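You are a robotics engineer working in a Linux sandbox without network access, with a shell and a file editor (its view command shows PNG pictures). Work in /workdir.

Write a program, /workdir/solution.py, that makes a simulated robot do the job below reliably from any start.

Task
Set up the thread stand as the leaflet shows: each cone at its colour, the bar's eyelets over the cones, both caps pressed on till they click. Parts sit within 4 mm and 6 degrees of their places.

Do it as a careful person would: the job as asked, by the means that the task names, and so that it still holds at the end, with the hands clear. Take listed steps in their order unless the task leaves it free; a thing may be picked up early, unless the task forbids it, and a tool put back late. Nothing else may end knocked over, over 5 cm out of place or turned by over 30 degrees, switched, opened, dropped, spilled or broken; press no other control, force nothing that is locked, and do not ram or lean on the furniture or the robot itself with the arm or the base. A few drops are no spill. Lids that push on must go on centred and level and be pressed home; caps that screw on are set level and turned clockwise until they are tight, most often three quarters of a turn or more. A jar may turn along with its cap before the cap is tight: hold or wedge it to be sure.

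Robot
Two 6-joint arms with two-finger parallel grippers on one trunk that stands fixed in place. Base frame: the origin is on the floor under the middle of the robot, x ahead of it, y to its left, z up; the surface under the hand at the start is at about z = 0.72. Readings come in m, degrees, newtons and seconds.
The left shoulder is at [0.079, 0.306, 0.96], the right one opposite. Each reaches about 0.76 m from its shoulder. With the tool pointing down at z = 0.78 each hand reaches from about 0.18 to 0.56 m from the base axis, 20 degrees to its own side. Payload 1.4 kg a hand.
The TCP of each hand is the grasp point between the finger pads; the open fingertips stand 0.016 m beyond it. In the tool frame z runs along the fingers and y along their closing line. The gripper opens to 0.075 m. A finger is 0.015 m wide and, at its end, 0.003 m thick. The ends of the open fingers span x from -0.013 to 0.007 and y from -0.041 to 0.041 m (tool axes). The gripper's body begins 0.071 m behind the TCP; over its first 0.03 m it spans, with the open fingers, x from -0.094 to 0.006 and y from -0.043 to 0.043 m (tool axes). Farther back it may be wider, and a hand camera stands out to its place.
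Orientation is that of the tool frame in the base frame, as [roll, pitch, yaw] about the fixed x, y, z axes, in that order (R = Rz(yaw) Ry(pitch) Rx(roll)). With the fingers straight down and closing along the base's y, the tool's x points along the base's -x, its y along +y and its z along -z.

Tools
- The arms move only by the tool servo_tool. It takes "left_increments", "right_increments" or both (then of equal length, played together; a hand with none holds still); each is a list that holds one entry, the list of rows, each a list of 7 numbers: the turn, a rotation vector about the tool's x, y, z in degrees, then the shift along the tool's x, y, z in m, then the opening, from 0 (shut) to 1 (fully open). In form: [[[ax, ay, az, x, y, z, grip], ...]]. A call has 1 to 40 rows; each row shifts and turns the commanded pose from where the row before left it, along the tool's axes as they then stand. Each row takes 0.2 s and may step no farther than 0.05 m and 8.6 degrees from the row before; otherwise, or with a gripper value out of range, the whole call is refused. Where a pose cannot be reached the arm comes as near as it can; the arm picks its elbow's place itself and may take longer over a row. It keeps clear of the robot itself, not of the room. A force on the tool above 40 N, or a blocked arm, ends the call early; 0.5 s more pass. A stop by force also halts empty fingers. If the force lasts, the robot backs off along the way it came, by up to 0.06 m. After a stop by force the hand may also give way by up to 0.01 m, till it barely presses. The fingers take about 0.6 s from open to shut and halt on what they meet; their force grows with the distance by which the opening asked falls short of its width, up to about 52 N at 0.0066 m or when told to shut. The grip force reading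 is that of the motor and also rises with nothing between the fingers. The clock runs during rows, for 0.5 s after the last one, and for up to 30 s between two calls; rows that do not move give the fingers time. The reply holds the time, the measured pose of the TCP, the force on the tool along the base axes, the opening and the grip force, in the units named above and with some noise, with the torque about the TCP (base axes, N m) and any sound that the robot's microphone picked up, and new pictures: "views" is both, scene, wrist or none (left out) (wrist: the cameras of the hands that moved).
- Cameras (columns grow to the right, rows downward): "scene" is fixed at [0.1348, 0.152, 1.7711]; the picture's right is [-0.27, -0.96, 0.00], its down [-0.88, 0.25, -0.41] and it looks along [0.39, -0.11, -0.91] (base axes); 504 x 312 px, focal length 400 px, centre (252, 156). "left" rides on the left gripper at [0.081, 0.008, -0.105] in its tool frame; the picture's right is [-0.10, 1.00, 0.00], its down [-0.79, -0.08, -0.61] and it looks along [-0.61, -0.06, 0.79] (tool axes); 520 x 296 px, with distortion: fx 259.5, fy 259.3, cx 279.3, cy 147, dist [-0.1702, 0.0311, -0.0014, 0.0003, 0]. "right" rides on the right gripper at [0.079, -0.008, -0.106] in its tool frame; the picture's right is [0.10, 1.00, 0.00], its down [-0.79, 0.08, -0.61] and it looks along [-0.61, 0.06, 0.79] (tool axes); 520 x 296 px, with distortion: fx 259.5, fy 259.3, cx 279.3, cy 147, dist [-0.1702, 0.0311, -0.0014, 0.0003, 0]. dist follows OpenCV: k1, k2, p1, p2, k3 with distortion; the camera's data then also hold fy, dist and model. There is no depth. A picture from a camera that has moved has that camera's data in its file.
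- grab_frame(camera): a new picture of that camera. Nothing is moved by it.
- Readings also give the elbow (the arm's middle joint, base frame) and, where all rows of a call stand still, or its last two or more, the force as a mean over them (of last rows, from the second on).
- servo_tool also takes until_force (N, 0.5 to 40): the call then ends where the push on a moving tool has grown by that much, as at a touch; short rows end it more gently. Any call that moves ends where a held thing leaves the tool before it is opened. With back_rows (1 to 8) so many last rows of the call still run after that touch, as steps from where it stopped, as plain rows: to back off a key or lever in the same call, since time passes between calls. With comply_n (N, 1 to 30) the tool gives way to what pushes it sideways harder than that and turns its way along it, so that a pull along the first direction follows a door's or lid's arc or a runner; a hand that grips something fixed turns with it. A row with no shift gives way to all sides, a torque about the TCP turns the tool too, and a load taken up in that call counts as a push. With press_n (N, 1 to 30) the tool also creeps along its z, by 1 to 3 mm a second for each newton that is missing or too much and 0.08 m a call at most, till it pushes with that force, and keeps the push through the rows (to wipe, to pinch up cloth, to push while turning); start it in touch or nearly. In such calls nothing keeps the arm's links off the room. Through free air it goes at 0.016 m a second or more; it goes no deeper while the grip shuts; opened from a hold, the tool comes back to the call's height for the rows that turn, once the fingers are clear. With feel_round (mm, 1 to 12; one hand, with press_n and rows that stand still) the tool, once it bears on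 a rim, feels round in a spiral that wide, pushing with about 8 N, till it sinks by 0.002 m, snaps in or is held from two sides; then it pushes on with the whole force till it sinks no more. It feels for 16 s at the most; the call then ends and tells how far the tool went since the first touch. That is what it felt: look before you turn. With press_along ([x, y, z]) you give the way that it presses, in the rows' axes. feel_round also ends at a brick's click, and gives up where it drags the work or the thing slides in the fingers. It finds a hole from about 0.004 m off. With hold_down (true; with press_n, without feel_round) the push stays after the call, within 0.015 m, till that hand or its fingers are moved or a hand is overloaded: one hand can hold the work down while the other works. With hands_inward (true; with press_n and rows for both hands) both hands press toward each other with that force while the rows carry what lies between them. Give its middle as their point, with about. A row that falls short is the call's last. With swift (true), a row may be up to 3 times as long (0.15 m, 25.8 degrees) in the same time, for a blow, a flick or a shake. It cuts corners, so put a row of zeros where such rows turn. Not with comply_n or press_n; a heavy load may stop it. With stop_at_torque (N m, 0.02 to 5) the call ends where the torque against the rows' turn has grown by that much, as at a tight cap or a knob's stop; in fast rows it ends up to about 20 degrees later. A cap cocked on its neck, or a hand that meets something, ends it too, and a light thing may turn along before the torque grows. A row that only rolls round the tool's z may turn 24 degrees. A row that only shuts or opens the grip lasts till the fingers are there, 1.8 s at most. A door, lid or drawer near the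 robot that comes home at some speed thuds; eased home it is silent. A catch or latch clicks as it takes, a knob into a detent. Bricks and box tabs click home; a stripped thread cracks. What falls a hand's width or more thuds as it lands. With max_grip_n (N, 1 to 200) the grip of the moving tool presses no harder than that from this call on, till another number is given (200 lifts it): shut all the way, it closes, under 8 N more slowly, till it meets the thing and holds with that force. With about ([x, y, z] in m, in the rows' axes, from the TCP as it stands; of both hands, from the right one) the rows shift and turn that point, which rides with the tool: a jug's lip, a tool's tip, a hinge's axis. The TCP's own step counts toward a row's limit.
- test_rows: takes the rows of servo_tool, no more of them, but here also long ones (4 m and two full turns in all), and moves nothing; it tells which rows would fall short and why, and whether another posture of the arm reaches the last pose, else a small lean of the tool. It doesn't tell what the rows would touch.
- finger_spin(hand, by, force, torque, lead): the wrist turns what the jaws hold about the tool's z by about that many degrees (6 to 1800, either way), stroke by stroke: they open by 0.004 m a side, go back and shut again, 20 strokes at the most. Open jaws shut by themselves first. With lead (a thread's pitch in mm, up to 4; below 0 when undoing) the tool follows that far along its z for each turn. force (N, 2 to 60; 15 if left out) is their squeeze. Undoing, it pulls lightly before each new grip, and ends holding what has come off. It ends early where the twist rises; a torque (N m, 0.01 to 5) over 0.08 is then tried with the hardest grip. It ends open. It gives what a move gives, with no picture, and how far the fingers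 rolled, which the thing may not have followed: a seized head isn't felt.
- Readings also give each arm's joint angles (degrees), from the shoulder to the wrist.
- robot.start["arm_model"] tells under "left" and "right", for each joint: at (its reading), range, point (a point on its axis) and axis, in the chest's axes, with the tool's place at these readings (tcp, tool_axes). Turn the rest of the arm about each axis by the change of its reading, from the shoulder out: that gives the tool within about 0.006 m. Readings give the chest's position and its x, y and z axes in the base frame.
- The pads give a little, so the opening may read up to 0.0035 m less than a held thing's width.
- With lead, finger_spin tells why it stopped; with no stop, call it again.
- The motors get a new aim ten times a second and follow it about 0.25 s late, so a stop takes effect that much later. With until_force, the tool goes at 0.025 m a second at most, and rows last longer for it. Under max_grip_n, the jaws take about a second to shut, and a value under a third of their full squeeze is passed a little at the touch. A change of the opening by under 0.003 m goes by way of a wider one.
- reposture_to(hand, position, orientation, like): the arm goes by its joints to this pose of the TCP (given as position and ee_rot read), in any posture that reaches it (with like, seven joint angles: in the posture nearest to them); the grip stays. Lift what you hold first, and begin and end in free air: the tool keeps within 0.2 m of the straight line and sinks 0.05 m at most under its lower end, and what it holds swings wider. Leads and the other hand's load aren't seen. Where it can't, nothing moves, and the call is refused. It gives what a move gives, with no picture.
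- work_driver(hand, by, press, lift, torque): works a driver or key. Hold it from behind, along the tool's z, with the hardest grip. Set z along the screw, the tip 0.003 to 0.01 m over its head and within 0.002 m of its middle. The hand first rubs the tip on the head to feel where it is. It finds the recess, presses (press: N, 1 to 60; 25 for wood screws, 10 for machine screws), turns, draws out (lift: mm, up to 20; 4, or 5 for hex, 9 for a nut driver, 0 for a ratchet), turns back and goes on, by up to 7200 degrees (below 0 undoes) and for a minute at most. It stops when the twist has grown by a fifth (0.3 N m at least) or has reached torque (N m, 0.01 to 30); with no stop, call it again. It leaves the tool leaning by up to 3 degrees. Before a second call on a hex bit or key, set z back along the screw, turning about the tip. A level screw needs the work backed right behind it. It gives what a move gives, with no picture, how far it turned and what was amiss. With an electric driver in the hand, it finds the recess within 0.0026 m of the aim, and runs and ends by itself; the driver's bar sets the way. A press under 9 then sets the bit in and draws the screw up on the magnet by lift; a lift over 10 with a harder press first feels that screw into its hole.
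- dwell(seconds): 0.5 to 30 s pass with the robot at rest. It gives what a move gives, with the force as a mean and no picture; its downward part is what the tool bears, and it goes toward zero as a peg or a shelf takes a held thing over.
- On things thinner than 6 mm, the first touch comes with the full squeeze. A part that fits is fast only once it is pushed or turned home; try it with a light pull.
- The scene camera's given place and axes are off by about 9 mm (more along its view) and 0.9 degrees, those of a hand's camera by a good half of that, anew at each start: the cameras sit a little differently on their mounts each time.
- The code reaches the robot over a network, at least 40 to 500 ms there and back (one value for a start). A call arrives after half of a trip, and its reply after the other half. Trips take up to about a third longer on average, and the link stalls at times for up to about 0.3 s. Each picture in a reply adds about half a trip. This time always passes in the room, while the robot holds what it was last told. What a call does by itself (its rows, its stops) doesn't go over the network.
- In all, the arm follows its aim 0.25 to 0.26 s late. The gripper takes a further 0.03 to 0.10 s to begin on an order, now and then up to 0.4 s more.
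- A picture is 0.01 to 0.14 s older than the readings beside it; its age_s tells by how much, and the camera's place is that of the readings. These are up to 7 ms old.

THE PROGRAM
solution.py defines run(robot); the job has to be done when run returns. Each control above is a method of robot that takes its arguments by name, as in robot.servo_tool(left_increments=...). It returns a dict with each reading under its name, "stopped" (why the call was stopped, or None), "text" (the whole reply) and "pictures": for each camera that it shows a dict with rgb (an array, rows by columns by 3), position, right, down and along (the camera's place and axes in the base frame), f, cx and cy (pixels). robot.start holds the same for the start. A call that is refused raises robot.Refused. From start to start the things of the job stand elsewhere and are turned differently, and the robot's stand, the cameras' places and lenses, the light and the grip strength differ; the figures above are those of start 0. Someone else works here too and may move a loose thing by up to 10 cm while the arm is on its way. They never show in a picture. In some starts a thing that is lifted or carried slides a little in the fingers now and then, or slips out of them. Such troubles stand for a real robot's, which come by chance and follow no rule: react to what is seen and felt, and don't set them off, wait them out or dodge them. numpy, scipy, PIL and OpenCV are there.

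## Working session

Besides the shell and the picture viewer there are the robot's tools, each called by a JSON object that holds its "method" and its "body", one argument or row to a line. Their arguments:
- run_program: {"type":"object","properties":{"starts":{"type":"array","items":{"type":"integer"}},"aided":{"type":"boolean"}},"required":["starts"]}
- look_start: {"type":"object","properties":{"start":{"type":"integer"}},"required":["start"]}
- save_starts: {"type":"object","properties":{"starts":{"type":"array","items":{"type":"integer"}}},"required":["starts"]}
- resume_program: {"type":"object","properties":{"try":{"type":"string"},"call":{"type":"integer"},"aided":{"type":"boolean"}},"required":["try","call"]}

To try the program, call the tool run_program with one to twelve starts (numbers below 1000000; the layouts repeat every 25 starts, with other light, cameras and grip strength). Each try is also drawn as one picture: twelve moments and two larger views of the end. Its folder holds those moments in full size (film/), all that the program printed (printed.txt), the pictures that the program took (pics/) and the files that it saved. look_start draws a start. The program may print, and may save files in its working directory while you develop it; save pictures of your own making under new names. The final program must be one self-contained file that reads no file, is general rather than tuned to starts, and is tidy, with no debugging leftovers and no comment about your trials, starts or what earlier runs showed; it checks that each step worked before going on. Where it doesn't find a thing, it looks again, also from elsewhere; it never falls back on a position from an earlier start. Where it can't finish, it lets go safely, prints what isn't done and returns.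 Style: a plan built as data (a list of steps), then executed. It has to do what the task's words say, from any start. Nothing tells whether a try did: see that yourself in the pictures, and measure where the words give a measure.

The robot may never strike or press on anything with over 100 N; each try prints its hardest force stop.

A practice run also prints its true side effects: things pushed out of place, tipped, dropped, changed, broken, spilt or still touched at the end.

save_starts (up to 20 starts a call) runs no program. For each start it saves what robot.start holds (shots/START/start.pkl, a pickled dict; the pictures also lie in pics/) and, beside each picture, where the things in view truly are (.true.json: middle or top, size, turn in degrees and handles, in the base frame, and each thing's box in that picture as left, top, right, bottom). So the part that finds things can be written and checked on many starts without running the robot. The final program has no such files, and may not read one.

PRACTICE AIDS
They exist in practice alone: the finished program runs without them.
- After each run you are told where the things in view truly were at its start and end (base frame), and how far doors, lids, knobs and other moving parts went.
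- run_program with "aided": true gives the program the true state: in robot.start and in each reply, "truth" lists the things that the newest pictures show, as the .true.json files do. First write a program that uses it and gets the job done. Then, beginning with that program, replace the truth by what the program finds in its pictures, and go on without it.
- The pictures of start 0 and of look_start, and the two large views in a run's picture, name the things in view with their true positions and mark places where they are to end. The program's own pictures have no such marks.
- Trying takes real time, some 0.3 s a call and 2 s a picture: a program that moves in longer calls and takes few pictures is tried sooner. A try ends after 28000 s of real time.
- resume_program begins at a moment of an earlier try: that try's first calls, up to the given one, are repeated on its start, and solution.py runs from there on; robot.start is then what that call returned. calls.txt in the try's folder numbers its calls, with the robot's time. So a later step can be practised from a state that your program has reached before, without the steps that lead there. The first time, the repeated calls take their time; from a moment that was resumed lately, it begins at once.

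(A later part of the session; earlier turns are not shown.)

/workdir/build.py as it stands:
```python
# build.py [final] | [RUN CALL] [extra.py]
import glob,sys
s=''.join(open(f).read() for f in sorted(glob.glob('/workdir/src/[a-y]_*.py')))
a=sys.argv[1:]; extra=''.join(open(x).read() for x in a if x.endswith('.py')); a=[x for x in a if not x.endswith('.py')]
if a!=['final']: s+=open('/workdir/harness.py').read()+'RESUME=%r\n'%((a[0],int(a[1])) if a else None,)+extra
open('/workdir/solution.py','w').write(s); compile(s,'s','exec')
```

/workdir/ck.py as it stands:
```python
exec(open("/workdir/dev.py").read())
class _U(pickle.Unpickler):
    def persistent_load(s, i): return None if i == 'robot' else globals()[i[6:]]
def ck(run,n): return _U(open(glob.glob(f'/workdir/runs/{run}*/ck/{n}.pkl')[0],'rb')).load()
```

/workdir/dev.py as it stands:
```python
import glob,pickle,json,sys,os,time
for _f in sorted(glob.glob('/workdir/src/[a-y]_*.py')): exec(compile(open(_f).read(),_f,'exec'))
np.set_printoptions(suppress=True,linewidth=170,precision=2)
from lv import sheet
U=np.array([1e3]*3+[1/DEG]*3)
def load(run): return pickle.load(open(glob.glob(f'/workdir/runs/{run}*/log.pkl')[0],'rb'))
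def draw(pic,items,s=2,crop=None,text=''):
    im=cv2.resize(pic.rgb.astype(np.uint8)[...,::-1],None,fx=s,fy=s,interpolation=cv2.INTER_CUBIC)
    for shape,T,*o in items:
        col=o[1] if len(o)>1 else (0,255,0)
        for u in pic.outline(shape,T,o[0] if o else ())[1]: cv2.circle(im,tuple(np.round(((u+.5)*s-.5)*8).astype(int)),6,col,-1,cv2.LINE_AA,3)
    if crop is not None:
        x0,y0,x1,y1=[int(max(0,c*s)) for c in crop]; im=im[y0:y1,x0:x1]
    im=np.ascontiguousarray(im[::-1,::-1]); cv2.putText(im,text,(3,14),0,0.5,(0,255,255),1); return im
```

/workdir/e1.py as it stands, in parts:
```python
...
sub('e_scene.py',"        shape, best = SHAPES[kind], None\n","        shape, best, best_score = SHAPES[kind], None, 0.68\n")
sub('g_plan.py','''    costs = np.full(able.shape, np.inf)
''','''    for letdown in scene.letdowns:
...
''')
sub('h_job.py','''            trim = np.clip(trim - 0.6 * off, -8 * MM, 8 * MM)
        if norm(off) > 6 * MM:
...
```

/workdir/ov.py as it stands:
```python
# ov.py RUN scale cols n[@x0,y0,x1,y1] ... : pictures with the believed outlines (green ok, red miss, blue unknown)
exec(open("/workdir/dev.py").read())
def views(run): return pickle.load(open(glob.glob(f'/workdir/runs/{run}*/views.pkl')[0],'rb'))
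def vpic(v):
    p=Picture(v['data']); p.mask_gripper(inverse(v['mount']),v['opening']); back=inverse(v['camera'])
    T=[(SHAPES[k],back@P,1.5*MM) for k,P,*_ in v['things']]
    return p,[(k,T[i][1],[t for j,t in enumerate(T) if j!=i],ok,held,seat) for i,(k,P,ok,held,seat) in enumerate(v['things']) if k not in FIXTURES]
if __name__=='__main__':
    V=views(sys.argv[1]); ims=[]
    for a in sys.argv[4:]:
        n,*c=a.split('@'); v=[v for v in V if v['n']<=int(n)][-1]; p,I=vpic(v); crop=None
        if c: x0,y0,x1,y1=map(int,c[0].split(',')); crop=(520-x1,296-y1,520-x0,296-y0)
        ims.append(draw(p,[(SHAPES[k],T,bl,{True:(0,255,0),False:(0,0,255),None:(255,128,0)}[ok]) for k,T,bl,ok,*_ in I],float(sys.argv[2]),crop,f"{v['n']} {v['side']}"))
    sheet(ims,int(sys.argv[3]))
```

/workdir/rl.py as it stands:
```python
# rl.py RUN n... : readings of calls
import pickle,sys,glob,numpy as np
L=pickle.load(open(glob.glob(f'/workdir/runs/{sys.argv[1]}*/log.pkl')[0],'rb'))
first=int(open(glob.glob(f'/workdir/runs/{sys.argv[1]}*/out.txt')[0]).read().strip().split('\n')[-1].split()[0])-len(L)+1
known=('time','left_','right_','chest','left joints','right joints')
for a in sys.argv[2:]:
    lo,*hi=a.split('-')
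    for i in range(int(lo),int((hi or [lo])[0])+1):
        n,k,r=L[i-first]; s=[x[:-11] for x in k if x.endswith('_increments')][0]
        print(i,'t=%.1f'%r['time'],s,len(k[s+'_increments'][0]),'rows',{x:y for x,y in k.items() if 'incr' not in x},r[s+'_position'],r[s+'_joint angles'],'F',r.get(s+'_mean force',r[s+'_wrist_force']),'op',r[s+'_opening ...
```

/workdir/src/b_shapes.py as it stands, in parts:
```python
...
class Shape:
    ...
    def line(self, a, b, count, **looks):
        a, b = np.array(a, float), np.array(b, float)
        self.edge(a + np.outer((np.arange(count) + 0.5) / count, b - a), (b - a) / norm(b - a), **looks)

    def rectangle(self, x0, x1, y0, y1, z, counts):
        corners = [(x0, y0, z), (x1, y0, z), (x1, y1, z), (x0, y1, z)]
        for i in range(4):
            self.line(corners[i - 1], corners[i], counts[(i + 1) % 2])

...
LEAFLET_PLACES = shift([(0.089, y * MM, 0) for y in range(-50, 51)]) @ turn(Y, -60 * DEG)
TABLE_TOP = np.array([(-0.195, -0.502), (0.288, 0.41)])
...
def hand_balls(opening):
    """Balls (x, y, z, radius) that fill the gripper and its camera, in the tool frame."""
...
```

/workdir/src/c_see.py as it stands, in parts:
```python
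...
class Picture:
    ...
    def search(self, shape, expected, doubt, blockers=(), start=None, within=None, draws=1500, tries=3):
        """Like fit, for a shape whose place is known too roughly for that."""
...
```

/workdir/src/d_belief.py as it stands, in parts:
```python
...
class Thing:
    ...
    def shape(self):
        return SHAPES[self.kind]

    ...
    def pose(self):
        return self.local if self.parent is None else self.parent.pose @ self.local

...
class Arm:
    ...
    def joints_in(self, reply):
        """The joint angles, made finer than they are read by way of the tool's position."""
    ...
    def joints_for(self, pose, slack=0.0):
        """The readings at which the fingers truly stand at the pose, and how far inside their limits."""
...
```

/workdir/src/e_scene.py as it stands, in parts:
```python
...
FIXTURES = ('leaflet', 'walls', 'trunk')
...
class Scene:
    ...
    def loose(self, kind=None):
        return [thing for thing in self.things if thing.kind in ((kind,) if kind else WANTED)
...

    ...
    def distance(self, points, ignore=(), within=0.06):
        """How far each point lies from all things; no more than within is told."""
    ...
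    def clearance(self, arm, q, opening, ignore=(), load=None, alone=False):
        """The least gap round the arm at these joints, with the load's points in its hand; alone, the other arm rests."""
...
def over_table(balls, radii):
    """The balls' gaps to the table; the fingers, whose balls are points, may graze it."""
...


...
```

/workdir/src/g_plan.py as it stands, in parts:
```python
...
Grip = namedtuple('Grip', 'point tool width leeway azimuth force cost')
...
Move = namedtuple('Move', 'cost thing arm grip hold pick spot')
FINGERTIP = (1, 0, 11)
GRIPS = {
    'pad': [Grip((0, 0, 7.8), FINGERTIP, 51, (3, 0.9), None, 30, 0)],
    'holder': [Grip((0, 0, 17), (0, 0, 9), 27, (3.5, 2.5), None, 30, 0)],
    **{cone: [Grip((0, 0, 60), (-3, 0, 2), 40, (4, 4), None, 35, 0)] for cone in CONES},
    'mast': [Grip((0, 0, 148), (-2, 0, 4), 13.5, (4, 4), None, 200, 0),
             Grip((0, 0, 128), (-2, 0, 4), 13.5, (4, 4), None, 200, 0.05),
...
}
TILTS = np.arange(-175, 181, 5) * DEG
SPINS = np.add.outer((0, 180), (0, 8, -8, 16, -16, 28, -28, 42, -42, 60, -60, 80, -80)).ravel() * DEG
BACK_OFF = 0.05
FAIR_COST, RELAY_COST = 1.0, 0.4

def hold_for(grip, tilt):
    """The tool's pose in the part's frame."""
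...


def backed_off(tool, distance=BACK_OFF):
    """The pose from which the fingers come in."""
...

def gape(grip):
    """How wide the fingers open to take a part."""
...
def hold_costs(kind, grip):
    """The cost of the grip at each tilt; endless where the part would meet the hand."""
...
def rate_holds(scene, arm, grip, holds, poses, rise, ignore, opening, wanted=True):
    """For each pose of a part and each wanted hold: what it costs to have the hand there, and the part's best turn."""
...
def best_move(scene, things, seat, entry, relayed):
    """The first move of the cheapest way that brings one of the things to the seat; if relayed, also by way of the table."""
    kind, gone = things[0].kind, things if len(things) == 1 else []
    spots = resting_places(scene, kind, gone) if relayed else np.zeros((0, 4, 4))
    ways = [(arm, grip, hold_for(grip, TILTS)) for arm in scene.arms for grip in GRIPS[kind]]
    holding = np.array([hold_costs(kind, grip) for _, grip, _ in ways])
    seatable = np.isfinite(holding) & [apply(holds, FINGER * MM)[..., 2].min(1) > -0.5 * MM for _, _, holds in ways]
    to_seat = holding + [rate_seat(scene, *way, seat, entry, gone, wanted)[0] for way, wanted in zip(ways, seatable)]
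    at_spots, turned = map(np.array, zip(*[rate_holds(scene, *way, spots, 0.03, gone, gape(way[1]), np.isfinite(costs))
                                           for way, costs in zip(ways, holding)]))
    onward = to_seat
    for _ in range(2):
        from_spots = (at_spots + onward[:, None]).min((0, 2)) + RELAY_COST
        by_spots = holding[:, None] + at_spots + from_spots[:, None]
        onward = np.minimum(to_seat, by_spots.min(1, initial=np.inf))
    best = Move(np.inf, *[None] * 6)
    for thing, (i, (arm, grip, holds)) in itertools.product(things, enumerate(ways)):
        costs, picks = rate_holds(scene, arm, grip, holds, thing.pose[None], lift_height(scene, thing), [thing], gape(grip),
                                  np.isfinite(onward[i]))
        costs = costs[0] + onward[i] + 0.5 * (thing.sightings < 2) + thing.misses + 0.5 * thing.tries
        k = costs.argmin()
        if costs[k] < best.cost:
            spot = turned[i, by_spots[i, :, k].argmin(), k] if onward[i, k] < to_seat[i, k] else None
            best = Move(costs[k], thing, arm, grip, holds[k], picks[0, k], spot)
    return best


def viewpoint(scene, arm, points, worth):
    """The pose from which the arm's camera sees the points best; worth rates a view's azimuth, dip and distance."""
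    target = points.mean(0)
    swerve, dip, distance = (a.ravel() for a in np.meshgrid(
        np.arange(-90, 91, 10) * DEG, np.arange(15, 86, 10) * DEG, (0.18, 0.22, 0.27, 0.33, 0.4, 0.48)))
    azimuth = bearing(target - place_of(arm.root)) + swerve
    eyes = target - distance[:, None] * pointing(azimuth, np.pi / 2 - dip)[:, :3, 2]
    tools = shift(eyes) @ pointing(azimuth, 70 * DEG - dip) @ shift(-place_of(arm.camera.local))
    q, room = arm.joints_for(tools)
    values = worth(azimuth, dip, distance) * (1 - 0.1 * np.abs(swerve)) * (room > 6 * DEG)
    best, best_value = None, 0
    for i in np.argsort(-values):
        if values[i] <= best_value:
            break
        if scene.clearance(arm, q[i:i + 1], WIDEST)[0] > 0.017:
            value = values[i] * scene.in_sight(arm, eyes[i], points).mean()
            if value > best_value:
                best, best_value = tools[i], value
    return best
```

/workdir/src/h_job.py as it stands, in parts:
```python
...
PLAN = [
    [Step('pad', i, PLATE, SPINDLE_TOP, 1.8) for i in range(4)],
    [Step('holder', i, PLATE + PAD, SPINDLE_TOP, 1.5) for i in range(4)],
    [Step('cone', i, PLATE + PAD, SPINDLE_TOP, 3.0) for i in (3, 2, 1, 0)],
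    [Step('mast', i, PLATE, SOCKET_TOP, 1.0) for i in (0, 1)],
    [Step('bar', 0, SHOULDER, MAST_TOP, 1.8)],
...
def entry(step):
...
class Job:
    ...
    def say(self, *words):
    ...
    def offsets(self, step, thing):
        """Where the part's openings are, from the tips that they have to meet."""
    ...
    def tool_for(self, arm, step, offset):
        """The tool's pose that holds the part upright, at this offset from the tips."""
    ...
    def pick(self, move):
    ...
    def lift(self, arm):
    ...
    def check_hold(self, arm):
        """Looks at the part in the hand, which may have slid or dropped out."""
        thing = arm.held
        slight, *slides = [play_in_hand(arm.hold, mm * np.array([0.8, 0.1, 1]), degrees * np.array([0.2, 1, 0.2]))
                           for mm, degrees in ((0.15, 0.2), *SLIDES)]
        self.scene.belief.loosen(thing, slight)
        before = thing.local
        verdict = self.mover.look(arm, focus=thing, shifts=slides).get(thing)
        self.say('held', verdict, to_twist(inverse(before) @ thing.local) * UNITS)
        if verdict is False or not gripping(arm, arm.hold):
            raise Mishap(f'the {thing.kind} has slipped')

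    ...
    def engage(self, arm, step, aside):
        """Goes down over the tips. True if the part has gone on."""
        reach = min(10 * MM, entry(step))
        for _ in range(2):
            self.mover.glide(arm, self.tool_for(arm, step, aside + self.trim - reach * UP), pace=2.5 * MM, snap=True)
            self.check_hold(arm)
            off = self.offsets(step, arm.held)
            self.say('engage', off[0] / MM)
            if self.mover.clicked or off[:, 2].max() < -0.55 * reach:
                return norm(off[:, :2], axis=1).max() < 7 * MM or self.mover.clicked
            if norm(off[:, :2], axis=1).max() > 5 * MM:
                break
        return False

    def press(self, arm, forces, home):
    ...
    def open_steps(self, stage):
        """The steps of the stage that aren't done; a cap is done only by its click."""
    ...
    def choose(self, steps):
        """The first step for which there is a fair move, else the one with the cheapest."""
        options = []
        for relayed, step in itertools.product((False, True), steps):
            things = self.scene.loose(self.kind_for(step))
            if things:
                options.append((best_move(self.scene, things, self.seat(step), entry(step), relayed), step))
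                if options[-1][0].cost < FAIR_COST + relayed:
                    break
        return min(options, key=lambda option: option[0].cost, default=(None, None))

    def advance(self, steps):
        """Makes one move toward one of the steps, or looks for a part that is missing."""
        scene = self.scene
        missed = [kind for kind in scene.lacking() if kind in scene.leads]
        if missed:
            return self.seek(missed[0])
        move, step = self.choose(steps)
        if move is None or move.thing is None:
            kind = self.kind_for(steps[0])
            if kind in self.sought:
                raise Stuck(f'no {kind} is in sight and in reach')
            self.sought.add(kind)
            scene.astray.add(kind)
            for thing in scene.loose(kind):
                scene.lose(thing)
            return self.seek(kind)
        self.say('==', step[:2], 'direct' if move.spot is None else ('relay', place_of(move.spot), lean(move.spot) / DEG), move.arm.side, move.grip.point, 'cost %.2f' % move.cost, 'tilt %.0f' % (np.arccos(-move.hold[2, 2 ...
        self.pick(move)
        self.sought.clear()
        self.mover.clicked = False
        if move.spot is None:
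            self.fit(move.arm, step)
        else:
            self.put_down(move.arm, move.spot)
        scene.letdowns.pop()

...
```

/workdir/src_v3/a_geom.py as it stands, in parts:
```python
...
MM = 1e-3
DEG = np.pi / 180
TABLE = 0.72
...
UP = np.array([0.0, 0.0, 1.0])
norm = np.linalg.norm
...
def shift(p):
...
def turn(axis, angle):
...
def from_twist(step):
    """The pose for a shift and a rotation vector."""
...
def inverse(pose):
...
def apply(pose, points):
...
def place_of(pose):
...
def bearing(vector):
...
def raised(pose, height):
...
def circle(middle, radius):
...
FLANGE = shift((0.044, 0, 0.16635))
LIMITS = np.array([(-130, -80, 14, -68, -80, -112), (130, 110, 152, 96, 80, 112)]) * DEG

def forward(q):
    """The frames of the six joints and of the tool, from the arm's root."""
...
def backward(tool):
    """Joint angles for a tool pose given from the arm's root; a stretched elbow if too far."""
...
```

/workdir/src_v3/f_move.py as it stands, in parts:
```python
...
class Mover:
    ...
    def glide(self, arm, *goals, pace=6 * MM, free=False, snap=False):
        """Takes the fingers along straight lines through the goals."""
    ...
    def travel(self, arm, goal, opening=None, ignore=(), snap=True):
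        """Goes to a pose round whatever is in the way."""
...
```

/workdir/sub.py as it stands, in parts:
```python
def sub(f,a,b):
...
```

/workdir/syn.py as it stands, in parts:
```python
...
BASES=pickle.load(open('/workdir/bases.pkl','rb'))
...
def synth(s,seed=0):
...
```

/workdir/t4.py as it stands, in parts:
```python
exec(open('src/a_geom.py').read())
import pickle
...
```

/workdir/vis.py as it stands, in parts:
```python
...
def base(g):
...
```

```bash
cd /workdir; cat > t29.py <<'E'
exec(open("/workdir/syn.py").read().split("if __name__=='__main__':\n    for s in (map")[0])
import collections
im=np.full((760,2*980,3),255,np.uint8); COL={'pad':(0,0,0),'holder':(0,180,220),'cone':(0,0,255),'cap':(200,0,200),'bar':(0,160,0),'rack':(255,0,0)}
def px(p,k): return (int(490+k*980-p[1]*900),int((380-p[0]*900) if k==0 else (860-p[0]*900)))
gaps=collections.defaultdict(list)
for s in range(25):
    J=synth(s); S=J.scene; back=inverse(S.base.pose)
    for t in S.loose():
        k=t.kind.split()[-1]
        if k=='mast': continue
        for j,T in enumerate((back,np.eye(4))):
            p=apply(T,t.middle); cv2.circle(im,px(p,j),4,COL[k],-1)
            if k in('bar','rack'): cv2.line(im,px(apply(T@t.pose,(0,-.06,0)),j),px(apply(T@t.pose,(0,.06,0)),j),COL[k],1)
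        kids=[o for o in S.things if o.parent is t]
        pts=apply(t.pose,t.shape.skin); pts=pts[pts[:,2]<TABLE+0.04]
        gaps[k].append(round(S.distance(pts,[t]+kids+[o for o in S.things if o.kind in FIXTURES]).min()*1000))
        gaps[k+' wall'].append(round(S.distance(pts,[o for o in S.things if o.kind!='walls'],0.2).min()*1000))
        gaps[k+' leaf'].append(round(S.distance(pts,[o for o in S.things if o.kind!='leaflet'],0.2).min()*1000))
    cv2.rectangle(im,px((-.042,-.15),0),px((.071,.15),0),(99,99,99)); cv2.rectangle(im,px(TABLE_TOP[0],0),px(TABLE_TOP[1],0),(99,99,99))
for k,v in gaps.items(): print(k,sorted(v)[:12])
cv2.imwrite('v/a.png',cv2.resize(im,None,fx=.75,fy=.75,interpolation=cv2.INTER_AREA)); print(collections.Counter(tuple(np.round(BASES[s][:2],2)) for s in range(25)))
E
python t29.py
```

```text
pad [23, 23, 23, 26, 26, 27, 27, 28, 28, 29, 30, 30]
pad wall [0, 7, 15, 16, 20, 24, 28, 28, 31, 33, 35, 36]
pad leaf [21, 28, 40, 43, 46, 47, 55, 59, 63, 68, 68, 72]
holder [21, 21, 23, 23, 25, 25, 27, 28, 29, 29, 30, 31]
holder wall [17, 25, 26, 29, 30, 32, 36, 38, 39, 42, 43, 43]
holder leaf [28, 28, 30, 38, 43, 43, 46, 49, 49, 56, 57, 57]
cone [18, 23, 25, 26, 26, 27, 27, 27, 28, 28, 28, 28]
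cone wall [67, 76, 84, 89, 90, 91, 97, 99, 100, 100, 101, 103]
cone leaf [27, 33, 36, 38, 49, 57, 59, 62, 69, 69, 70, 71]
bar [17, 18, 20, 22, 23, 23, 24, 25, 25, 26, 27, 27]
bar wall [200, 200, 200, 200, 200, 200, 200, 200, 200, 200, 200, 200]
bar leaf [148, 149, 151, 153, 154, 154, 156, 158, 158, 159, 159, 163]
cap [21, 23, 23, 25, 29, 32, 34, 35, 35, 36, 36, 39]
cap wall [26, 29, 35, 35, 52, 68, 78, 82, 82, 89, 92, 93]
cap leaf [117, 127, 135, 153, 163, 167, 179, 186, 193, 200, 200, 200]
rack [32, 38, 43, 45, 45, 46, 49, 56, 57, 58, 59, 60]
rack wall [47, 63, 69, 72, 73, 75, 82, 83, 85, 90, 94, 97]
rack leaf [23, 24, 26, 26, 26, 28, 30, 30, 32, 33, 37, 41]
Counter({(np.float64(0.51), np.float64(0.02)): 12, (np.float64(0.46), np.float64(0.02)): 5, (np.float64(0.46), np.float64(-0.03)): 2, (np.float64(0.51), np.float64(-0.03)): 2, (np.float64(0.56), np.float64(0.07)): 2, (np.float64(0.51), np.float64(0.07)): 1, (np.float64(0.56), np.float64(-0.03)): 1})
```

View /workdir/v/a.png

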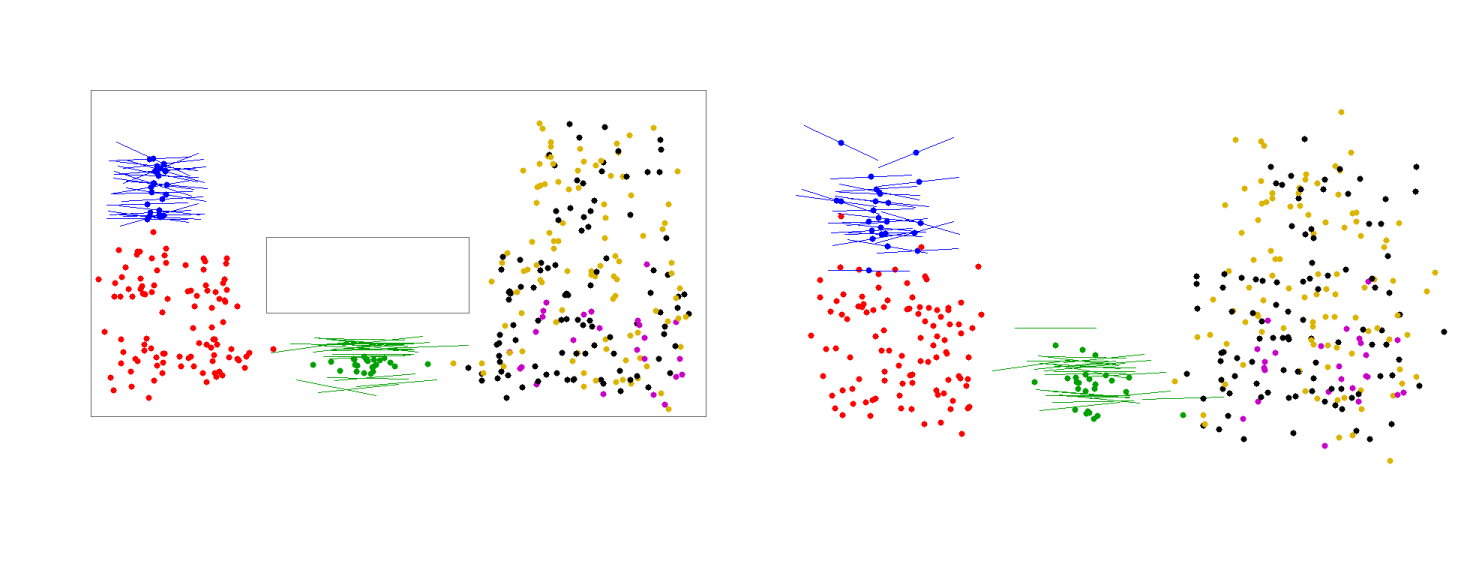

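```bash
cd /workdir && cat > t30.py <<'E'
import glob,re,sys,collections
n=collections.Counter()
for a in sys.argv[1:]:
 for d in sorted(glob.glob(f'/workdir/runs/{a}*')):
  cur=None; seq=[]
  def flush():
    if cur:
        k=sum(s.startswith('e') for s in seq); n[cur[0],min(k,3)]+=1
        if k>2: print(d[-7:],*cur,' '.join(seq)[:420])
  for l in open(d+'/out.txt'):
    w=l.split()
    if len(w)<2: continue
    if w[1]=='==': flush(); cur=(re.search(r"\('(\w+)'",l)[1],w[0]); seq=[]
    if w[1] in('aim','engage'):
        v=[float(x) for x in l.split('[')[1].split(']')[0].split()]
        if w[1]=='aim':
            if seq and seq[-1][0]=='a': seq.pop()
            seq.append('a(%.1f,%.1f)'%tuple(v[:2]))
        else: seq.append('e(%.1f,%.1f,%.1f)'%tuple(v))
  flush()
print(sorted(n.items()))
E
python t30.py 017 019
```

```text
start32 pad 28 a(-0.4,-0.9) e(1.0,1.6,-3.3) e(0.6,0.8,-4.5) a(-0.7,0.1) e(-0.6,-0.8,-7.8)
start32 holder 101 a(-0.5,-0.4) e(0.1,0.2,-4.5) e(-0.1,0.1,-4.8) a(-0.5,0.1) e(0.6,-0.5,-3.9) e(0.2,-0.1,-4.6) a(0.7,-0.2) e(-0.9,-0.7,-11.3)
start29 cap 202 a(0.2,1.3) e(0.5,-0.7,-4.8) e(2.7,0.4,-4.4) a(0.0,-1.1) e(0.4,-0.3,-7.6)
start31 mast 152 a(0.8,-0.2) e(2.5,-1.2,-1.0) e(3.0,-1.8,-4.7) a(0.3,-1.3) e(1.6,-1.2,-7.4)
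start34 pad 38 a(-1.3,-0.7) e(-0.6,-0.3,-2.3) e(-0.7,-0.2,-2.6) a(-0.3,1.0) e(-1.0,-0.8,-3.7) e(-1.5,-1.7,-15.8)
start34 holder 76 a(-1.6,-0.2) e(3.2,1.1,-0.6) e(2.8,0.7,-1.0) a(-0.4,1.0) e(0.1,-0.5,-4.1) e(-0.1,-0.5,-4.2) a(-0.2,-1.4) e(2.3,1.9,-0.8) e(2.3,2.0,-0.9) a(0.8,-1.6) e(0.6,1.1,-3.2) e(0.5,0.9,-3.3) a(-0.1,-1.1) e(1.5,2.2,-1.2) e(4.3,4.1,-0.2) a(-1.4,0.7) e(-0.4,-1.0,-12.1)
start35 pad 47 a(-1.1,1.1) e(-1.4,-0.6,-1.7) e(-1.8,-1.1,-2.1) a(0.1,-0.1) e(-0.5,-0.2,-0.3) e(-0.7,-0.2,-0.6) a(1.1,-0.6) e(-0.8,0.4,-4.6) e(-1.6,-0.0,-11.5)
start35 bar 186 a(-1.5,0.6) e(-0.2,1.8,0.4) e(-0.1,1.1,0.0) a(-0.3,-1.6) e(-1.3,-0.4,-8.8)
start36 holder 58 a(0.2,-0.2) e(0.2,0.3,-3.9) e(0.1,0.3,-4.0) a(-1.1,0.4) e(0.4,-0.3,-4.2) e(0.3,-0.2,-4.2) a(-0.1,-0.7) e(-0.3,-0.8,-9.4)
start40 pad 15 a(-0.8,-0.7) e(0.1,-0.5,-4.6) e(-0.1,0.2,-4.8) a(-0.0,-0.0) e(0.6,1.8,-3.7) e(0.6,1.3,-3.9) a(-0.3,0.2) e(0.2,-0.4,-9.9)
start40 holder 107 a(0.0,-0.0) e(1.0,-0.1,-3.9) e(1.2,0.2,-4.3) a(-0.7,0.8) e(-0.0,-0.9,-9.5)
[(('bar', 0), 2), (('bar', 1), 9), (('bar', 3), 1), (('cap', 0), 1), (('cap', 1), 18), (('cap', 2), 1), (('cap', 3), 1), (('cone', 1), 40), (('holder', 0), 1), (('holder', 1), 34), (('holder', 2), 8), (('holder', 3), 4), (('mast', 1), 13), (('mast', 2), 6), (('mast', 3), 1), (('pad', 0), 1), (('pad', 1), 39), (('pad', 2), 5), (('pad', 3), 4)]
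```

```bash
cd /workdir && cp -r src src_v4 && python - <<'E'
from sub import sub
sub('h_job.py','''        """Goes down over the tips. True if the part has gone on."""
        reach = min(10 * MM, entry(step))
        for _ in range(2):
            self.mover.glide(arm, self.tool_for(arm, step, aside + self.trim - reach * UP), pace=2.5 * MM, snap=True)
            self.check_hold(arm)
            off = self.offsets(step, arm.held)
            self.say('engage', off[0] / MM)
            if self.mover.clicked or off[:, 2].max() < -0.55 * reach:
                return norm(off[:, :2], axis=1).max() < 7 * MM or self.mover.clicked
            if norm(off[:, :2], axis=1).max() > 5 * MM:
                break
        return False
''','''        """Goes down over the tips, and pushes more where they have begun to enter. True if the part has gone on."""
        depth = reach = min(10 * MM, entry(step))
        for push in range(3):
            self.mover.glide(arm, self.tool_for(arm, step, aside + self.trim - depth * UP), pace=2.5 * MM, snap=True)
            self.check_hold(arm)
            off = self.offsets(step, arm.held)
            sunk, beside = -off[:, 2].max(), norm(off[:, :2], axis=1).max()
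            self.say('engage', off[0] / MM)
            if self.mover.clicked or sunk > 0.55 * reach:
                return self.mover.clicked or beside < 7 * MM
            if sunk > 2 * MM and beside < 3.5 * MM:
                depth += 4 * MM
            elif push or beside > 5 * MM:
                break
        return False
''')
sub('g_plan.py',"TILTS = np.arange(-175, 181, 5) * DEG","TILTS = np.r_[-175:45:5, 45:60:2.5, 60:181:5] * DEG")
sub('g_plan.py',"""    'pad': [Grip((0, 0, 7.8), FINGERTIP, 51, (3, 0.9), None, 30, 0)],
    'holder': [Grip((0, 0, 17), (0, 0, 9), 27, (3.5, 2.5), None, 30, 0)],
""","""    'pad': [Grip((0, 0, 7.8), FINGERTIP, 51, (3, 0.9), None, 30, 0),
            Grip((-9, 0, 7.8), FINGERTIP, 50, (3, 0.9), None, 20, 0.8)],
    'holder': [Grip((0, 0, 17), (0, 0, 9), 27, (3.5, 2.5), None, 30, 0),
               Grip((0, 0, 23.5), (3, 0, 12), 25, (3.5, 1.5), None, 20, 0.6)],
""")
sub('a_geom.py',"(-130, -80, 14, -68","(-130, -80, 10, -68")
E
time python syn.py 0 9 13 16 19; python syn.py 1 9 13 19;python syn.py 2 9 13 19
```

```text
9 ['cap'] FAIL holder [array([ 233., -424.])]
13 ['cap'] bar0R c0.95 g0
16 ['cap'] bar0R c0.95 g0
19 ['cap'] pad3 c1.14 g0; bar0R c1.01 g0
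9 ['cap'] FAIL holder [array([ 233., -424.])]
13 ['cap'] bar0R c0.98 g0
19 ['cap'] pad3 c1.10 g0; bar0R c1.01 g0
9 ['cap'] FAIL holder [array([ 233., -424.])]
13 ['cap'] bar0R c0.96 g0
19 ['cap'] pad3 c1.19 g0; bar0R c1.00 g0
real	0m55.226s
user	1m15.395s
sys	0m3.623s
```

```bash
cd /workdir && cat > t31.py <<'E'
exec(open("/workdir/syn.py").read().split("if __name__=='__main__':\n    for s in (map")[0])
J=synth(9); S=J.scene; arm=S.arms[0]; t=max(S.loose('holder'),key=lambda t:t.pose[0,3]); print(place_of(t.pose),place_of(arm.root))
P=t.pose@turn(Z,bearing(place_of(t.pose)-place_of(arm.root)))
for g in GRIPS['holder'][1:]+[Grip((-3,0,24),(3,0,12),25,(3.5,1.5),None,20,.6),Grip((-4,0,25),(3,0,12),25,(3.5,1.5),None,20,.6)]:
  print(g)
  for tilt in (52.5,55,57.5,60):
    tool=P@hold_for(g,tilt*DEG); q,room=arm.joints_for(np.array([tool,raised(tool,0.015),raised(tool,0.03),backed_off(tool)]))
    b=hand_balls(round(gape(g),3)); print(tilt,q[:,2]/DEG,room/DEG,S.clearance(arm,q,gape(g),[t],alone=True)/MM,over_table(apply(tool,b[:,:3]),b[:,3]).min()/MM)
E
python t31.py
```

```text
[ 0.79 -0.35  0.72] [ 0.06 -0.3   0.96]
Grip(point=(0, 0, 23.5), tool=(3, 0, 12), width=25, leeway=(3.5, 1.5), azimuth=None, force=20, cost=0.6)
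52.5 [0. 0. 0. 0.] [-57.3 -57.3 -57.3 -57.3] [18. 18. 18. 18.] 17.245641420603917
55 [ 0.    0.    0.   18.79] [-57.3  -57.3  -57.3    8.79] [12.18 18.   18.   18.  ] 11.107312079171036
57.5 [ 0.    0.    0.   28.45] [-57.3  -57.3  -57.3   18.45] [ 5.74 18.   18.   18.  ] 4.960212457333022
60 [ 0.    0.    0.   35.23] [-57.3  -57.3  -57.3   25.23] [-0.88 13.95 18.   18.  ] -1.1839560914017628
Grip(point=(-3, 0, 24), tool=(3, 0, 12), width=25, leeway=(3.5, 1.5), azimuth=None, force=20, cost=0.6)
52.5 [0.   0.   0.   5.19] [-57.3  -57.3  -57.3   -4.81] [18. 18. 18. 18.] 17.745641420603864
55 [ 0.   0.   0.  22.5] [-57.3 -57.3 -57.3  12.5] [12.48 18.   18.   18.  ] 11.607312079171093
57.5 [ 0.    0.    0.   31.04] [-57.3  -57.3  -57.3   21.04] [ 5.99 18.   18.   18.  ] 5.460212457333078
60 [ 0.    7.49  9.79 37.38] [-57.3   -2.51  -0.21  27.38] [-0.67 14.32 18.   18.  ] -0.6839560914017068
Grip(point=(-4, 0, 25), tool=(3, 0, 12), width=25, leeway=(3.5, 1.5), azimuth=None, force=20, cost=0.6)
52.5 [0.   0.   0.   8.71] [-57.3  -57.3  -57.3   -1.29] [18. 18. 18. 18.] 18.745641420603864
55 [ 0.    0.    0.   23.58] [-57.3  -57.3  -57.3   13.58] [13.39 18.   18.   18.  ] 12.607312079171093
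57.5 [ 0.    0.    0.   31.86] [-57.3  -57.3  -57.3   21.86] [ 6.9 18.  18.  18. ] 6.460212457333079
60 [ 7.06 10.5  12.19 38.07] [-2.94  0.5   2.19 28.07] [ 0.32 15.32 18.   18.  ] 0.31604390859829407
```

```bash
cd /workdir && python - <<'E'
from sub import sub
sub('g_plan.py',"""    'pad': [Grip((0, 0, 7.8), FINGERTIP, 51, (3, 0.9), None, 30, 0),
            Grip((-9, 0, 7.8), FINGERTIP, 50, (3, 0.9), None, 20, 0.8)],
""","""    'pad': [Grip((0, 0, 7.8), FINGERTIP, 51, (3, 0.9), None, 30, 0)],
""")
sub('g_plan.py',"""TILTS = np.r_""","""# Grips short of a part's middle, good only for drawing it nearer over the table.
PINCHES = {
    'pad': [Grip((-short, 0, 7.8), FINGERTIP, 47, (3, 0.9), None, 10, short / 10) for short in (6, 11, 16)],
    'holder': [Grip((-short, 0, 26), (3, 0, 12), 23, (3.5, 1.5), None, 10, short / 6) for short in (0, 3, 5.5, 8)],
}
TILTS = np.r_""")
sub('g_plan.py',"BACK_OFF = 0.05\n","NO_MOVE = Move(np.inf, *[None] * 6)\nBACK_OFF = 0.05\n")
sub('g_plan.py',"    best = Move(np.inf, *[None] * 6)\n","    best = NO_MOVE\n")
sub('g_plan.py','''def viewpoint(''','''def best_pull(scene, things):
    """The cheapest move that draws one of the things nearer, for when none can be taken where it is."""
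    best = NO_MOVE
    for thing, arm in itertools.product(things, scene.arms):
        inward = bearing(place_of(arm.root) - thing.middle) + np.arange(-45, 46, 15) * DEG
        pulls = np.multiply.outer(np.arange(1, 9) * 5 * MM, turn(Z, inward)[:, :3, X])
        free = np.cumprod(scene.distance(apply(shift(pulls) @ thing.pose, thing.shape.hull), [thing]).min(2) > 0.01, 0)
        gains = free * (pulls @ turn(Z, inward.mean())[:3, X])
        for grip in PINCHES.get(thing.kind, ()) if gains.any() else ():
            holds = hold_for(grip, TILTS)
            (costs,), (picks,) = rate_holds(scene, arm, grip, holds, thing.pose[None], 0, [thing], gape(grip))
            costs = costs + hold_costs(thing.kind, grip)
            k = costs.argmin()
            if costs[k] < best.cost:
                best = Move(costs[k], thing, arm, grip, holds[k], picks[k], shift(pulls.reshape(-1, 3)[gains.argmax()]) @ picks[k])
    return best


def viewpoint(''')
sub('h_job.py','''        thing = arm.held
        self.lift(arm)
        self.mover.travel(arm, raised(spot, 0.04 if thing.kind == 'mast' else 0.025) @ inverse(thing.local))
        if check:
            self.check_hold(arm)
''','''        thing = arm.held
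        if arm.hold in PINCHES.get(thing.kind, ()):
            self.mover.glide(arm, raised(spot, 3 * MM) @ inverse(thing.local), pace=3 * MM)
        else:
            self.lift(arm)
            self.mover.travel(arm, raised(spot, 0.04 if thing.kind == 'mast' else 0.025) @ inverse(thing.local))
            if check:
                self.check_hold(arm)
''')
sub('h_job.py','''                if options[-1][0].cost < FAIR_COST + relayed:
                    break
        return min(options, key=lambda option: option[0].cost, default=(None, None))
''','''                if options[-1][0].cost < FAIR_COST + relayed:
                    break
        move, step = min(options, key=lambda option: option[0].cost, default=(NO_MOVE, None))
        return (best_pull(self.scene, self.scene.loose(steps[0].part)) if move is NO_MOVE else move), step
''')
sub('h_job.py',"        if move is None or move.thing is None:\n","        if move is NO_MOVE:\n")
E
cat > t32.py <<'E'
exec(open("/workdir/ck.py").read())
J=ck('019_start34',133); S=J.scene
S.leaflet=[t for t in S.things if t.kind=='leaflet'][0]; S.leaflet.local=LEAFLET_PLACES[62]
m,step=J.choose(J.open_steps(PLAN[1])); print(m.cost,m.grip)
if m.thing: print(np.arccos(-m.hold[2,2])/DEG,place_of(m.pick),place_of(m.spot),m.arm.joints_for(m.pick@m.hold)[0]/DEG)
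E
python t32.py; for k in 0 1 2; do python syn.py $k 9; done
```

```text
1.8071189710718532 Grip(point=(-5.5, 0, 26), tool=(3, 0, 12), width=23, leeway=(3.5, 1.5), azimuth=None, force=10, cost=0.9166666666666666)
57.499999999999986 [ 0.78 -0.36  0.72] [ 0.74 -0.36  0.72] [-4.03 88.01 13.04 19.38  0.82 -0.26]
9 ['cap'] holder3R c3.35 drag
9 ['cap'] holder3R c3.36 drag
9 ['cap'] holder3R c3.29 drag
```

```bash
cd /workdir && python build.py 019_start34 133
```

```text
(no output)
```

{"method": "resume_program", "body": {
  "try": "019_start34",
  "call": 133
}}

```text
start 34: the program ran to its end; ended at 575 s after 14 calls; force stops 0; side effects: none; picture: runs/022_start34/film.png
truly, at the start (base frame, m): cone pad middle [0.535, -0.139, 0.724], turned -65.0 degrees; cone holder middle [0.486, -0.331, 0.735], turned -167.0 degrees; thread cone middle [0.436, 0.327, 0.767], turned 113.0 degrees; cone pad middle [0.543, -0.399, 0.724], turned -49.0 degrees; cone holder middle [0.79, -0.354, 0.735], turned -28.0 degrees; thread cone middle [0.458, 0.432, 0.767], turned 102.0 degrees; cone pad middle [0.708, -0.249, 0.724], turned 44.0 degrees; cone holder middle [0.456, -0.141, 0.735], turned -168.0 degrees; thread cone middle [0.457, 0.245, 0.767], turned 115.0 degrees; cone pad middle [0.455, -0.253, 0.724], turned 3.0 degrees; cone holder middle [0.465, -0.394, 0.735], turned 22.0 degrees; thread cone middle [0.635, 0.387, 0.767], turned -130.0 degrees; mast middle [0.759, 0.42, 0.817], turned -25.0 degrees; mast middle [0.729, 0.355, 0.817], turned -25.0 degrees; guide bar middle [0.444, 0.07, 0.726], turned -90.0 degrees; mast cap middle [0.394, -0.354, 0.728], turned 66.0 degrees
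truly, at the end (base frame, m): cone pad middle [0.557, 0.181, 0.738], turned -27.0 degrees; cone holder middle [0.556, 0.107, 0.757], turned -117.0 degrees; thread cone middle [0.436, 0.327, 0.767], turned 113.0 degrees; cone pad middle [0.555, -0.044, 0.738], turned 50.0 degrees; cone holder middle [0.799, -0.357, 0.735], turned -14.0 degrees; thread cone middle [0.458, 0.432, 0.767], turned 102.0 degrees; cone pad middle [0.556, 0.031, 0.738], turned 62.0 degrees; cone holder middle [0.556, 0.182, 0.757], turned -133.0 degrees; thread cone middle [0.457, 0.245, 0.767], turned 115.0 degrees; cone pad middle [0.555, 0.106, 0.738], turned 53.0 degrees; cone holder middle [0.555, 0.031, 0.757], turned 99.0 degrees; thread cone middle [0.635, 0.387, 0.767], turned -130.0 degrees; mast middle [0.759, 0.42, 0.817], turned -25.0 degrees; mast middle [0.729, 0.355, 0.817], turned -25.0 degrees; guide bar middle [0.444, 0.07, 0.726], turned -90.0 degrees; mast cap middle [0.394, -0.354, 0.728], turned 66.0 degrees
Stopped, as no holder is in sight and in reach. Not done: holder 4, cone 4, cone 3, cone 2, cone 1, mast 1, mast 2, bar 1, cap 1, cap 2.
```

```bash
cd /workdir && cut -c1-200 runs/022_start34/out.txt; python rl.py 022_start34 1-9 | cut -c1-250; python ov.py 022_start34 1.5 2 136 137 138 141
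```

```text
133 CHECKPOINT t=463 real=0
133 == ('holder', 3) ('relay', array([ 0.74, -0.36,  0.72]), np.float64(0.02768687775123709)) right (-5.5, 0, 26) cost 1.81 tilt 57 [ 0.78 -0.36  0.72] lean 0
135 grasp off [-5.3   2.54 -2.43] strain 4.8
135 MISHAP the fingers did not get round the holder
135 CHECKPOINT t=486 real=43
135 == ('holder', 3) ('relay', array([ 0.74, -0.36,  0.72]), np.float64(0.019117308716170702)) right (-5.5, 0, 26) cost 2.54 tilt 57 [ 0.78 -0.36  0.72] lean 0
137 grasp off [-3.6   0.27  0.66] strain 4.5
138 opening 0.1
138 MISHAP the fingers missed the holder
140 CHECKPOINT t=513 real=86
140 == ('holder', 3) ('relay', array([ 0.75, -0.36,  0.72]), np.float64(0.06533754965308444)) right (-8, 0, 26) cost 5.06 tilt 60 [ 0.79 -0.37  0.72] lean 0
142 grasp off [-8.58 -1.36 -9.27] strain 4.7
142 MISHAP the fingers did not get round the holder
142 CHECKPOINT t=531 real=114
142 == ('holder', 3) ('relay', array([ 0.75, -0.36,  0.72]), np.float64(0.1356824473794791)) right (-8, 0, 26) cost 5.80 tilt 60 [ 0.79 -0.37  0.72] lean 0
144 grasp off [-6.59  0.91 -4.65] strain 5.4
144 MISHAP the fingers did not get round the holder
144 CHECKPOINT t=549 real=146
144 seek holder [ 0.79 -0.37  0.73]
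145 look at [ 0.79 -0.37  0.74] right 0 [ 0.52 -0.34  0.92]
146 look at [ 0.79 -0.37  0.73] right -30 [ 0.63 -0.32  0.78]
147 found True [(array([ 0.8 , -0.37,  0.74]), np.float64(0.023421250920049447), np.int64(2))]
147 CHECKPOINT t=574 real=185
147 END real=197Traceback (most recent call last):
  File "/workdir/rl.py", line 9, in <module>
    n,k,r=L[i-first]; s=[x[:-11] for x in k if x.endswith('_increments')][0]
          ~^^^^^^^^^
IndexError: list index out of range
```

View /workdir/v/a.png

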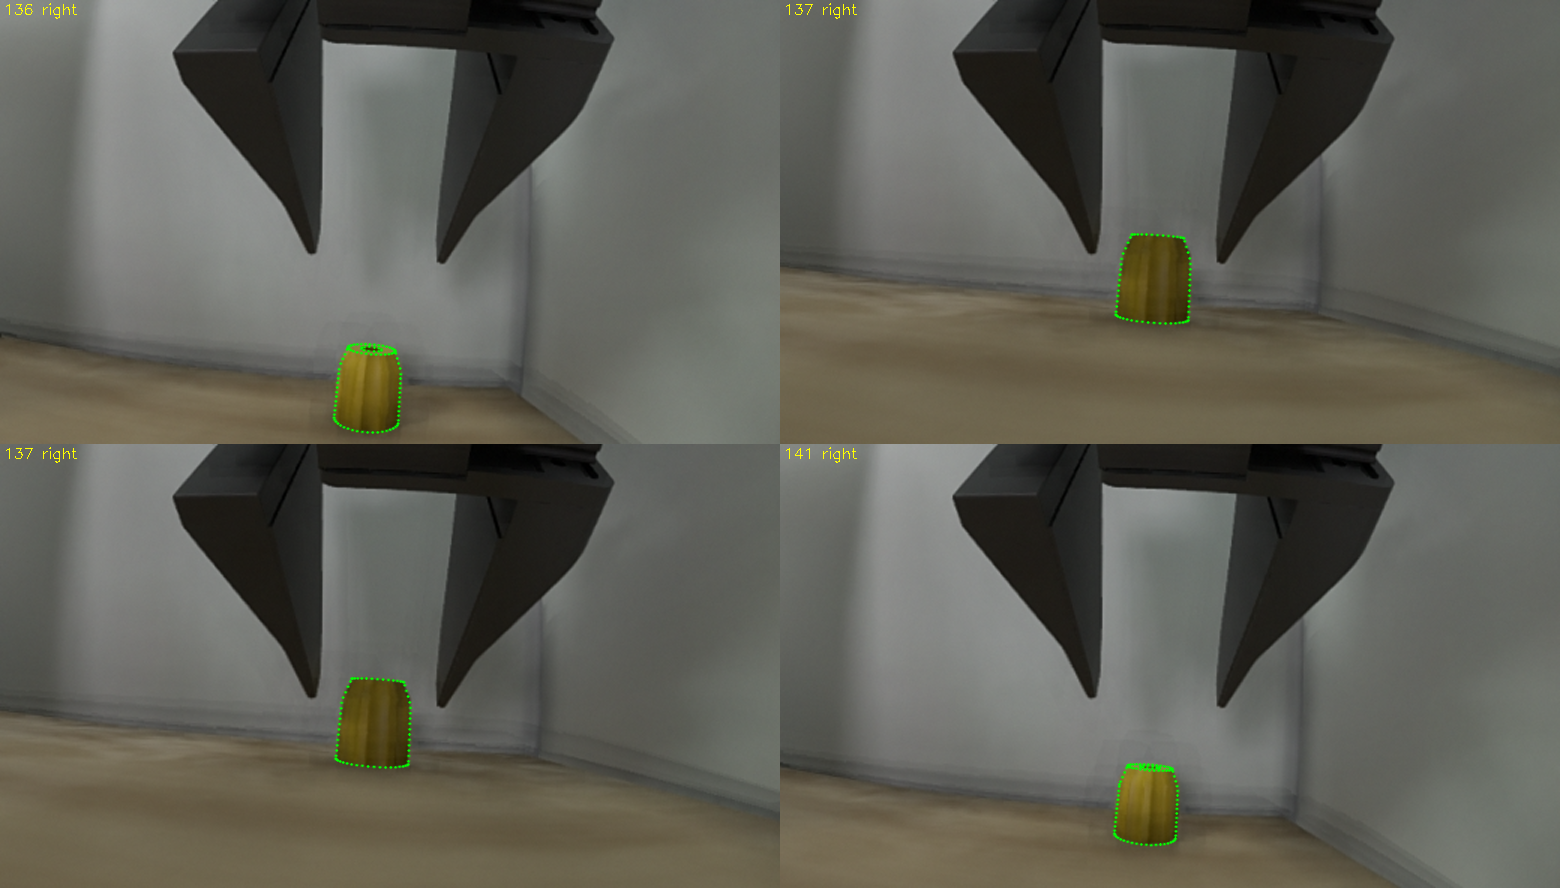

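```bash
cd /workdir && cat t20.py; cat > t33.py <<'E'
exec(open("/workdir/ck.py").read())
J=ck('019_start34',133); arm=J.scene.arms[0]; L=load('022_start34'); T=forward(arm.command)[6]
for i,(n,k,r) in enumerate(L[1:12]):
    if 'right_increments' not in k: continue
    for row in k['right_increments'][0]: T=T@from_twist(np.r_[row[3:6],np.radians(row[:3])])
    q=arm.joints_in(r); print(134+i,'cmd',backward(T)/DEG,'q',q/DEG,'pos off',(place_of(forward(q)[6])-place_of(T))/MM,r['right_wrist_force'],[l for l in r['text'].split('\n') if not l.startswith(('left_','right_','chest','time'))][:3])
E
python t33.py | cut -c1-330
```

```text
exec(open("/workdir/ck.py").read())
run,n0,n1=sys.argv[1],int(sys.argv[2]),int(sys.argv[3])
J=ck(run,n0); L=load(run); A={a.side:a for a in J.scene.arms}
cmd={s:forward(a.command)[6] for s,a in A.items()}
for i in range(n0+1,n1+1):
    n,k,r=L[i]; s=[x[:-11] for x in k if x.endswith('_increments')][0]; a=A[s]; P=[]
    for row in k[s+'_increments'][0]:
        cmd[s]=cmd[s]@from_twist(np.r_[row[3:6],np.radians(row[:3])]); P.append(backward(cmd[s]))
    P=np.array(P); q=a.joints_in(r)
    print(i,s[0],len(P),'q',q/DEG,'dq',(q-a.q)/DEG,'lag',(P[-1]-q)/DEG,'last dcmd',(P[-1]-P[max(0,len(P)-8)])/DEG)
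    a.q=q
134 cmd [-4.45 71.57 37.51 11.97  0.42 -0.66] q [-4.17 69.38 40.79  9.64  1.12 -0.89] pos off [-1.42  1.33  9.12] [-9.7, 0.9, 1.1] ["right joints allow a turn about the tool's z of: [120.0, -110.0]"]
135 cmd [-3.82 89.78 11.3  20.18  0.05  0.02] q [-3.87 86.4  16.94 16.79  0.39 -0.22] pos off [ 0.36 -1.85  9.36] [-10.2, 0.4, 2.8] ["right joints allow a turn about the tool's z of: [120.0, -120.0]"]
136 cmd [-4.41 70.48 37.93  9.84  1.59 -0.87] q [-4.12 70.6  38.62  9.88  1.09 -0.4 ] pos off [-2.76  5.59 -6.74] [10.8, 0.4, -2.0] ["right joints allow a turn about the tool's z of: [120.0, -110.0]"]
137 cmd [-4.56 89.61 11.04 20.35  0.29 -0.03] q [-4.3  86.44 16.45 16.9   0.58 -0.2 ] pos off [1.07 2.29 8.92] [-10.6, 0.4, 1.9] ["right joints allow a turn about the tool's z of: [120.0, -120.0]"]
138 cmd [-4.56 89.61 11.04 20.35  0.29 -0.03] q [-4.32 87.6  14.81 18.15  0.6  -0.08] pos off [-0.36  2.18  3.12] [5.4, -0.5, -0.4] ["right joints allow a turn about the tool's z of: [120.0, -120.0]"]
139 cmd [-4.56 89.61 11.04 20.35  0.29 -0.03] q [-4.24 87.5  15.   18.04  0.64 -0.08] pos off [-0.35  3.08  3.24] [1.7, -1.1, -0.3] ["right joints allow a turn about the tool's z of: [120.0, -120.0]"]
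140 cmd [-4.37 74.06 34.25 11.2   0.45  0.07] q [-4.27 74.81 35.53 10.98  0.57 -0.02] pos off [ -7.03   1.33 -17.68] [11.1, -1.3, -3.2] ["right joints allow a turn about the tool's z of: [120.0, -120.0]"]
141 cmd [-4.65 70.34 39.52  6.58  1.55 -0.79] q [-4.4  71.1  40.63  6.38  1.22 -0.19] pos off [ -5.72   4.87 -16.7 ] [9.7, 0.1, -2.6] ["right joints allow a turn about the tool's z of: [120.0, -110.0]"]
142 cmd [-4.67 90.62 10.76 17.3   0.33 -0.89] q [-4.5  87.8  16.63 14.28  0.82 -0.51] pos off [-3.2   1.26 -0.22] [-12.6, 0.5, 2.2] ["right joints allow a turn about the tool's z of: [120.0, -110.0]"]
143 cmd [-3.69 71.16 38.37  6.58  1.74 -1.06] q [-3.86 71.8  38.43  6.88  1.46 -0.8 ] pos off [-2.73 -0.91 -9.12] [11.1, -1.3, -2.5] ["right joints allow a turn about the tool's z of: [120.0, -110.0]"]
144 cmd [-4.69 91.54  9.03 18.37  0.34  0.08] q [-4.34 88.09 15.32 14.89  1.08  0.09] pos off [-0.79  2.33  5.74] [-13.3, 1.2, 3.3] ["right joints allow a turn about the tool's z of: [120.0, -120.0]"]
```

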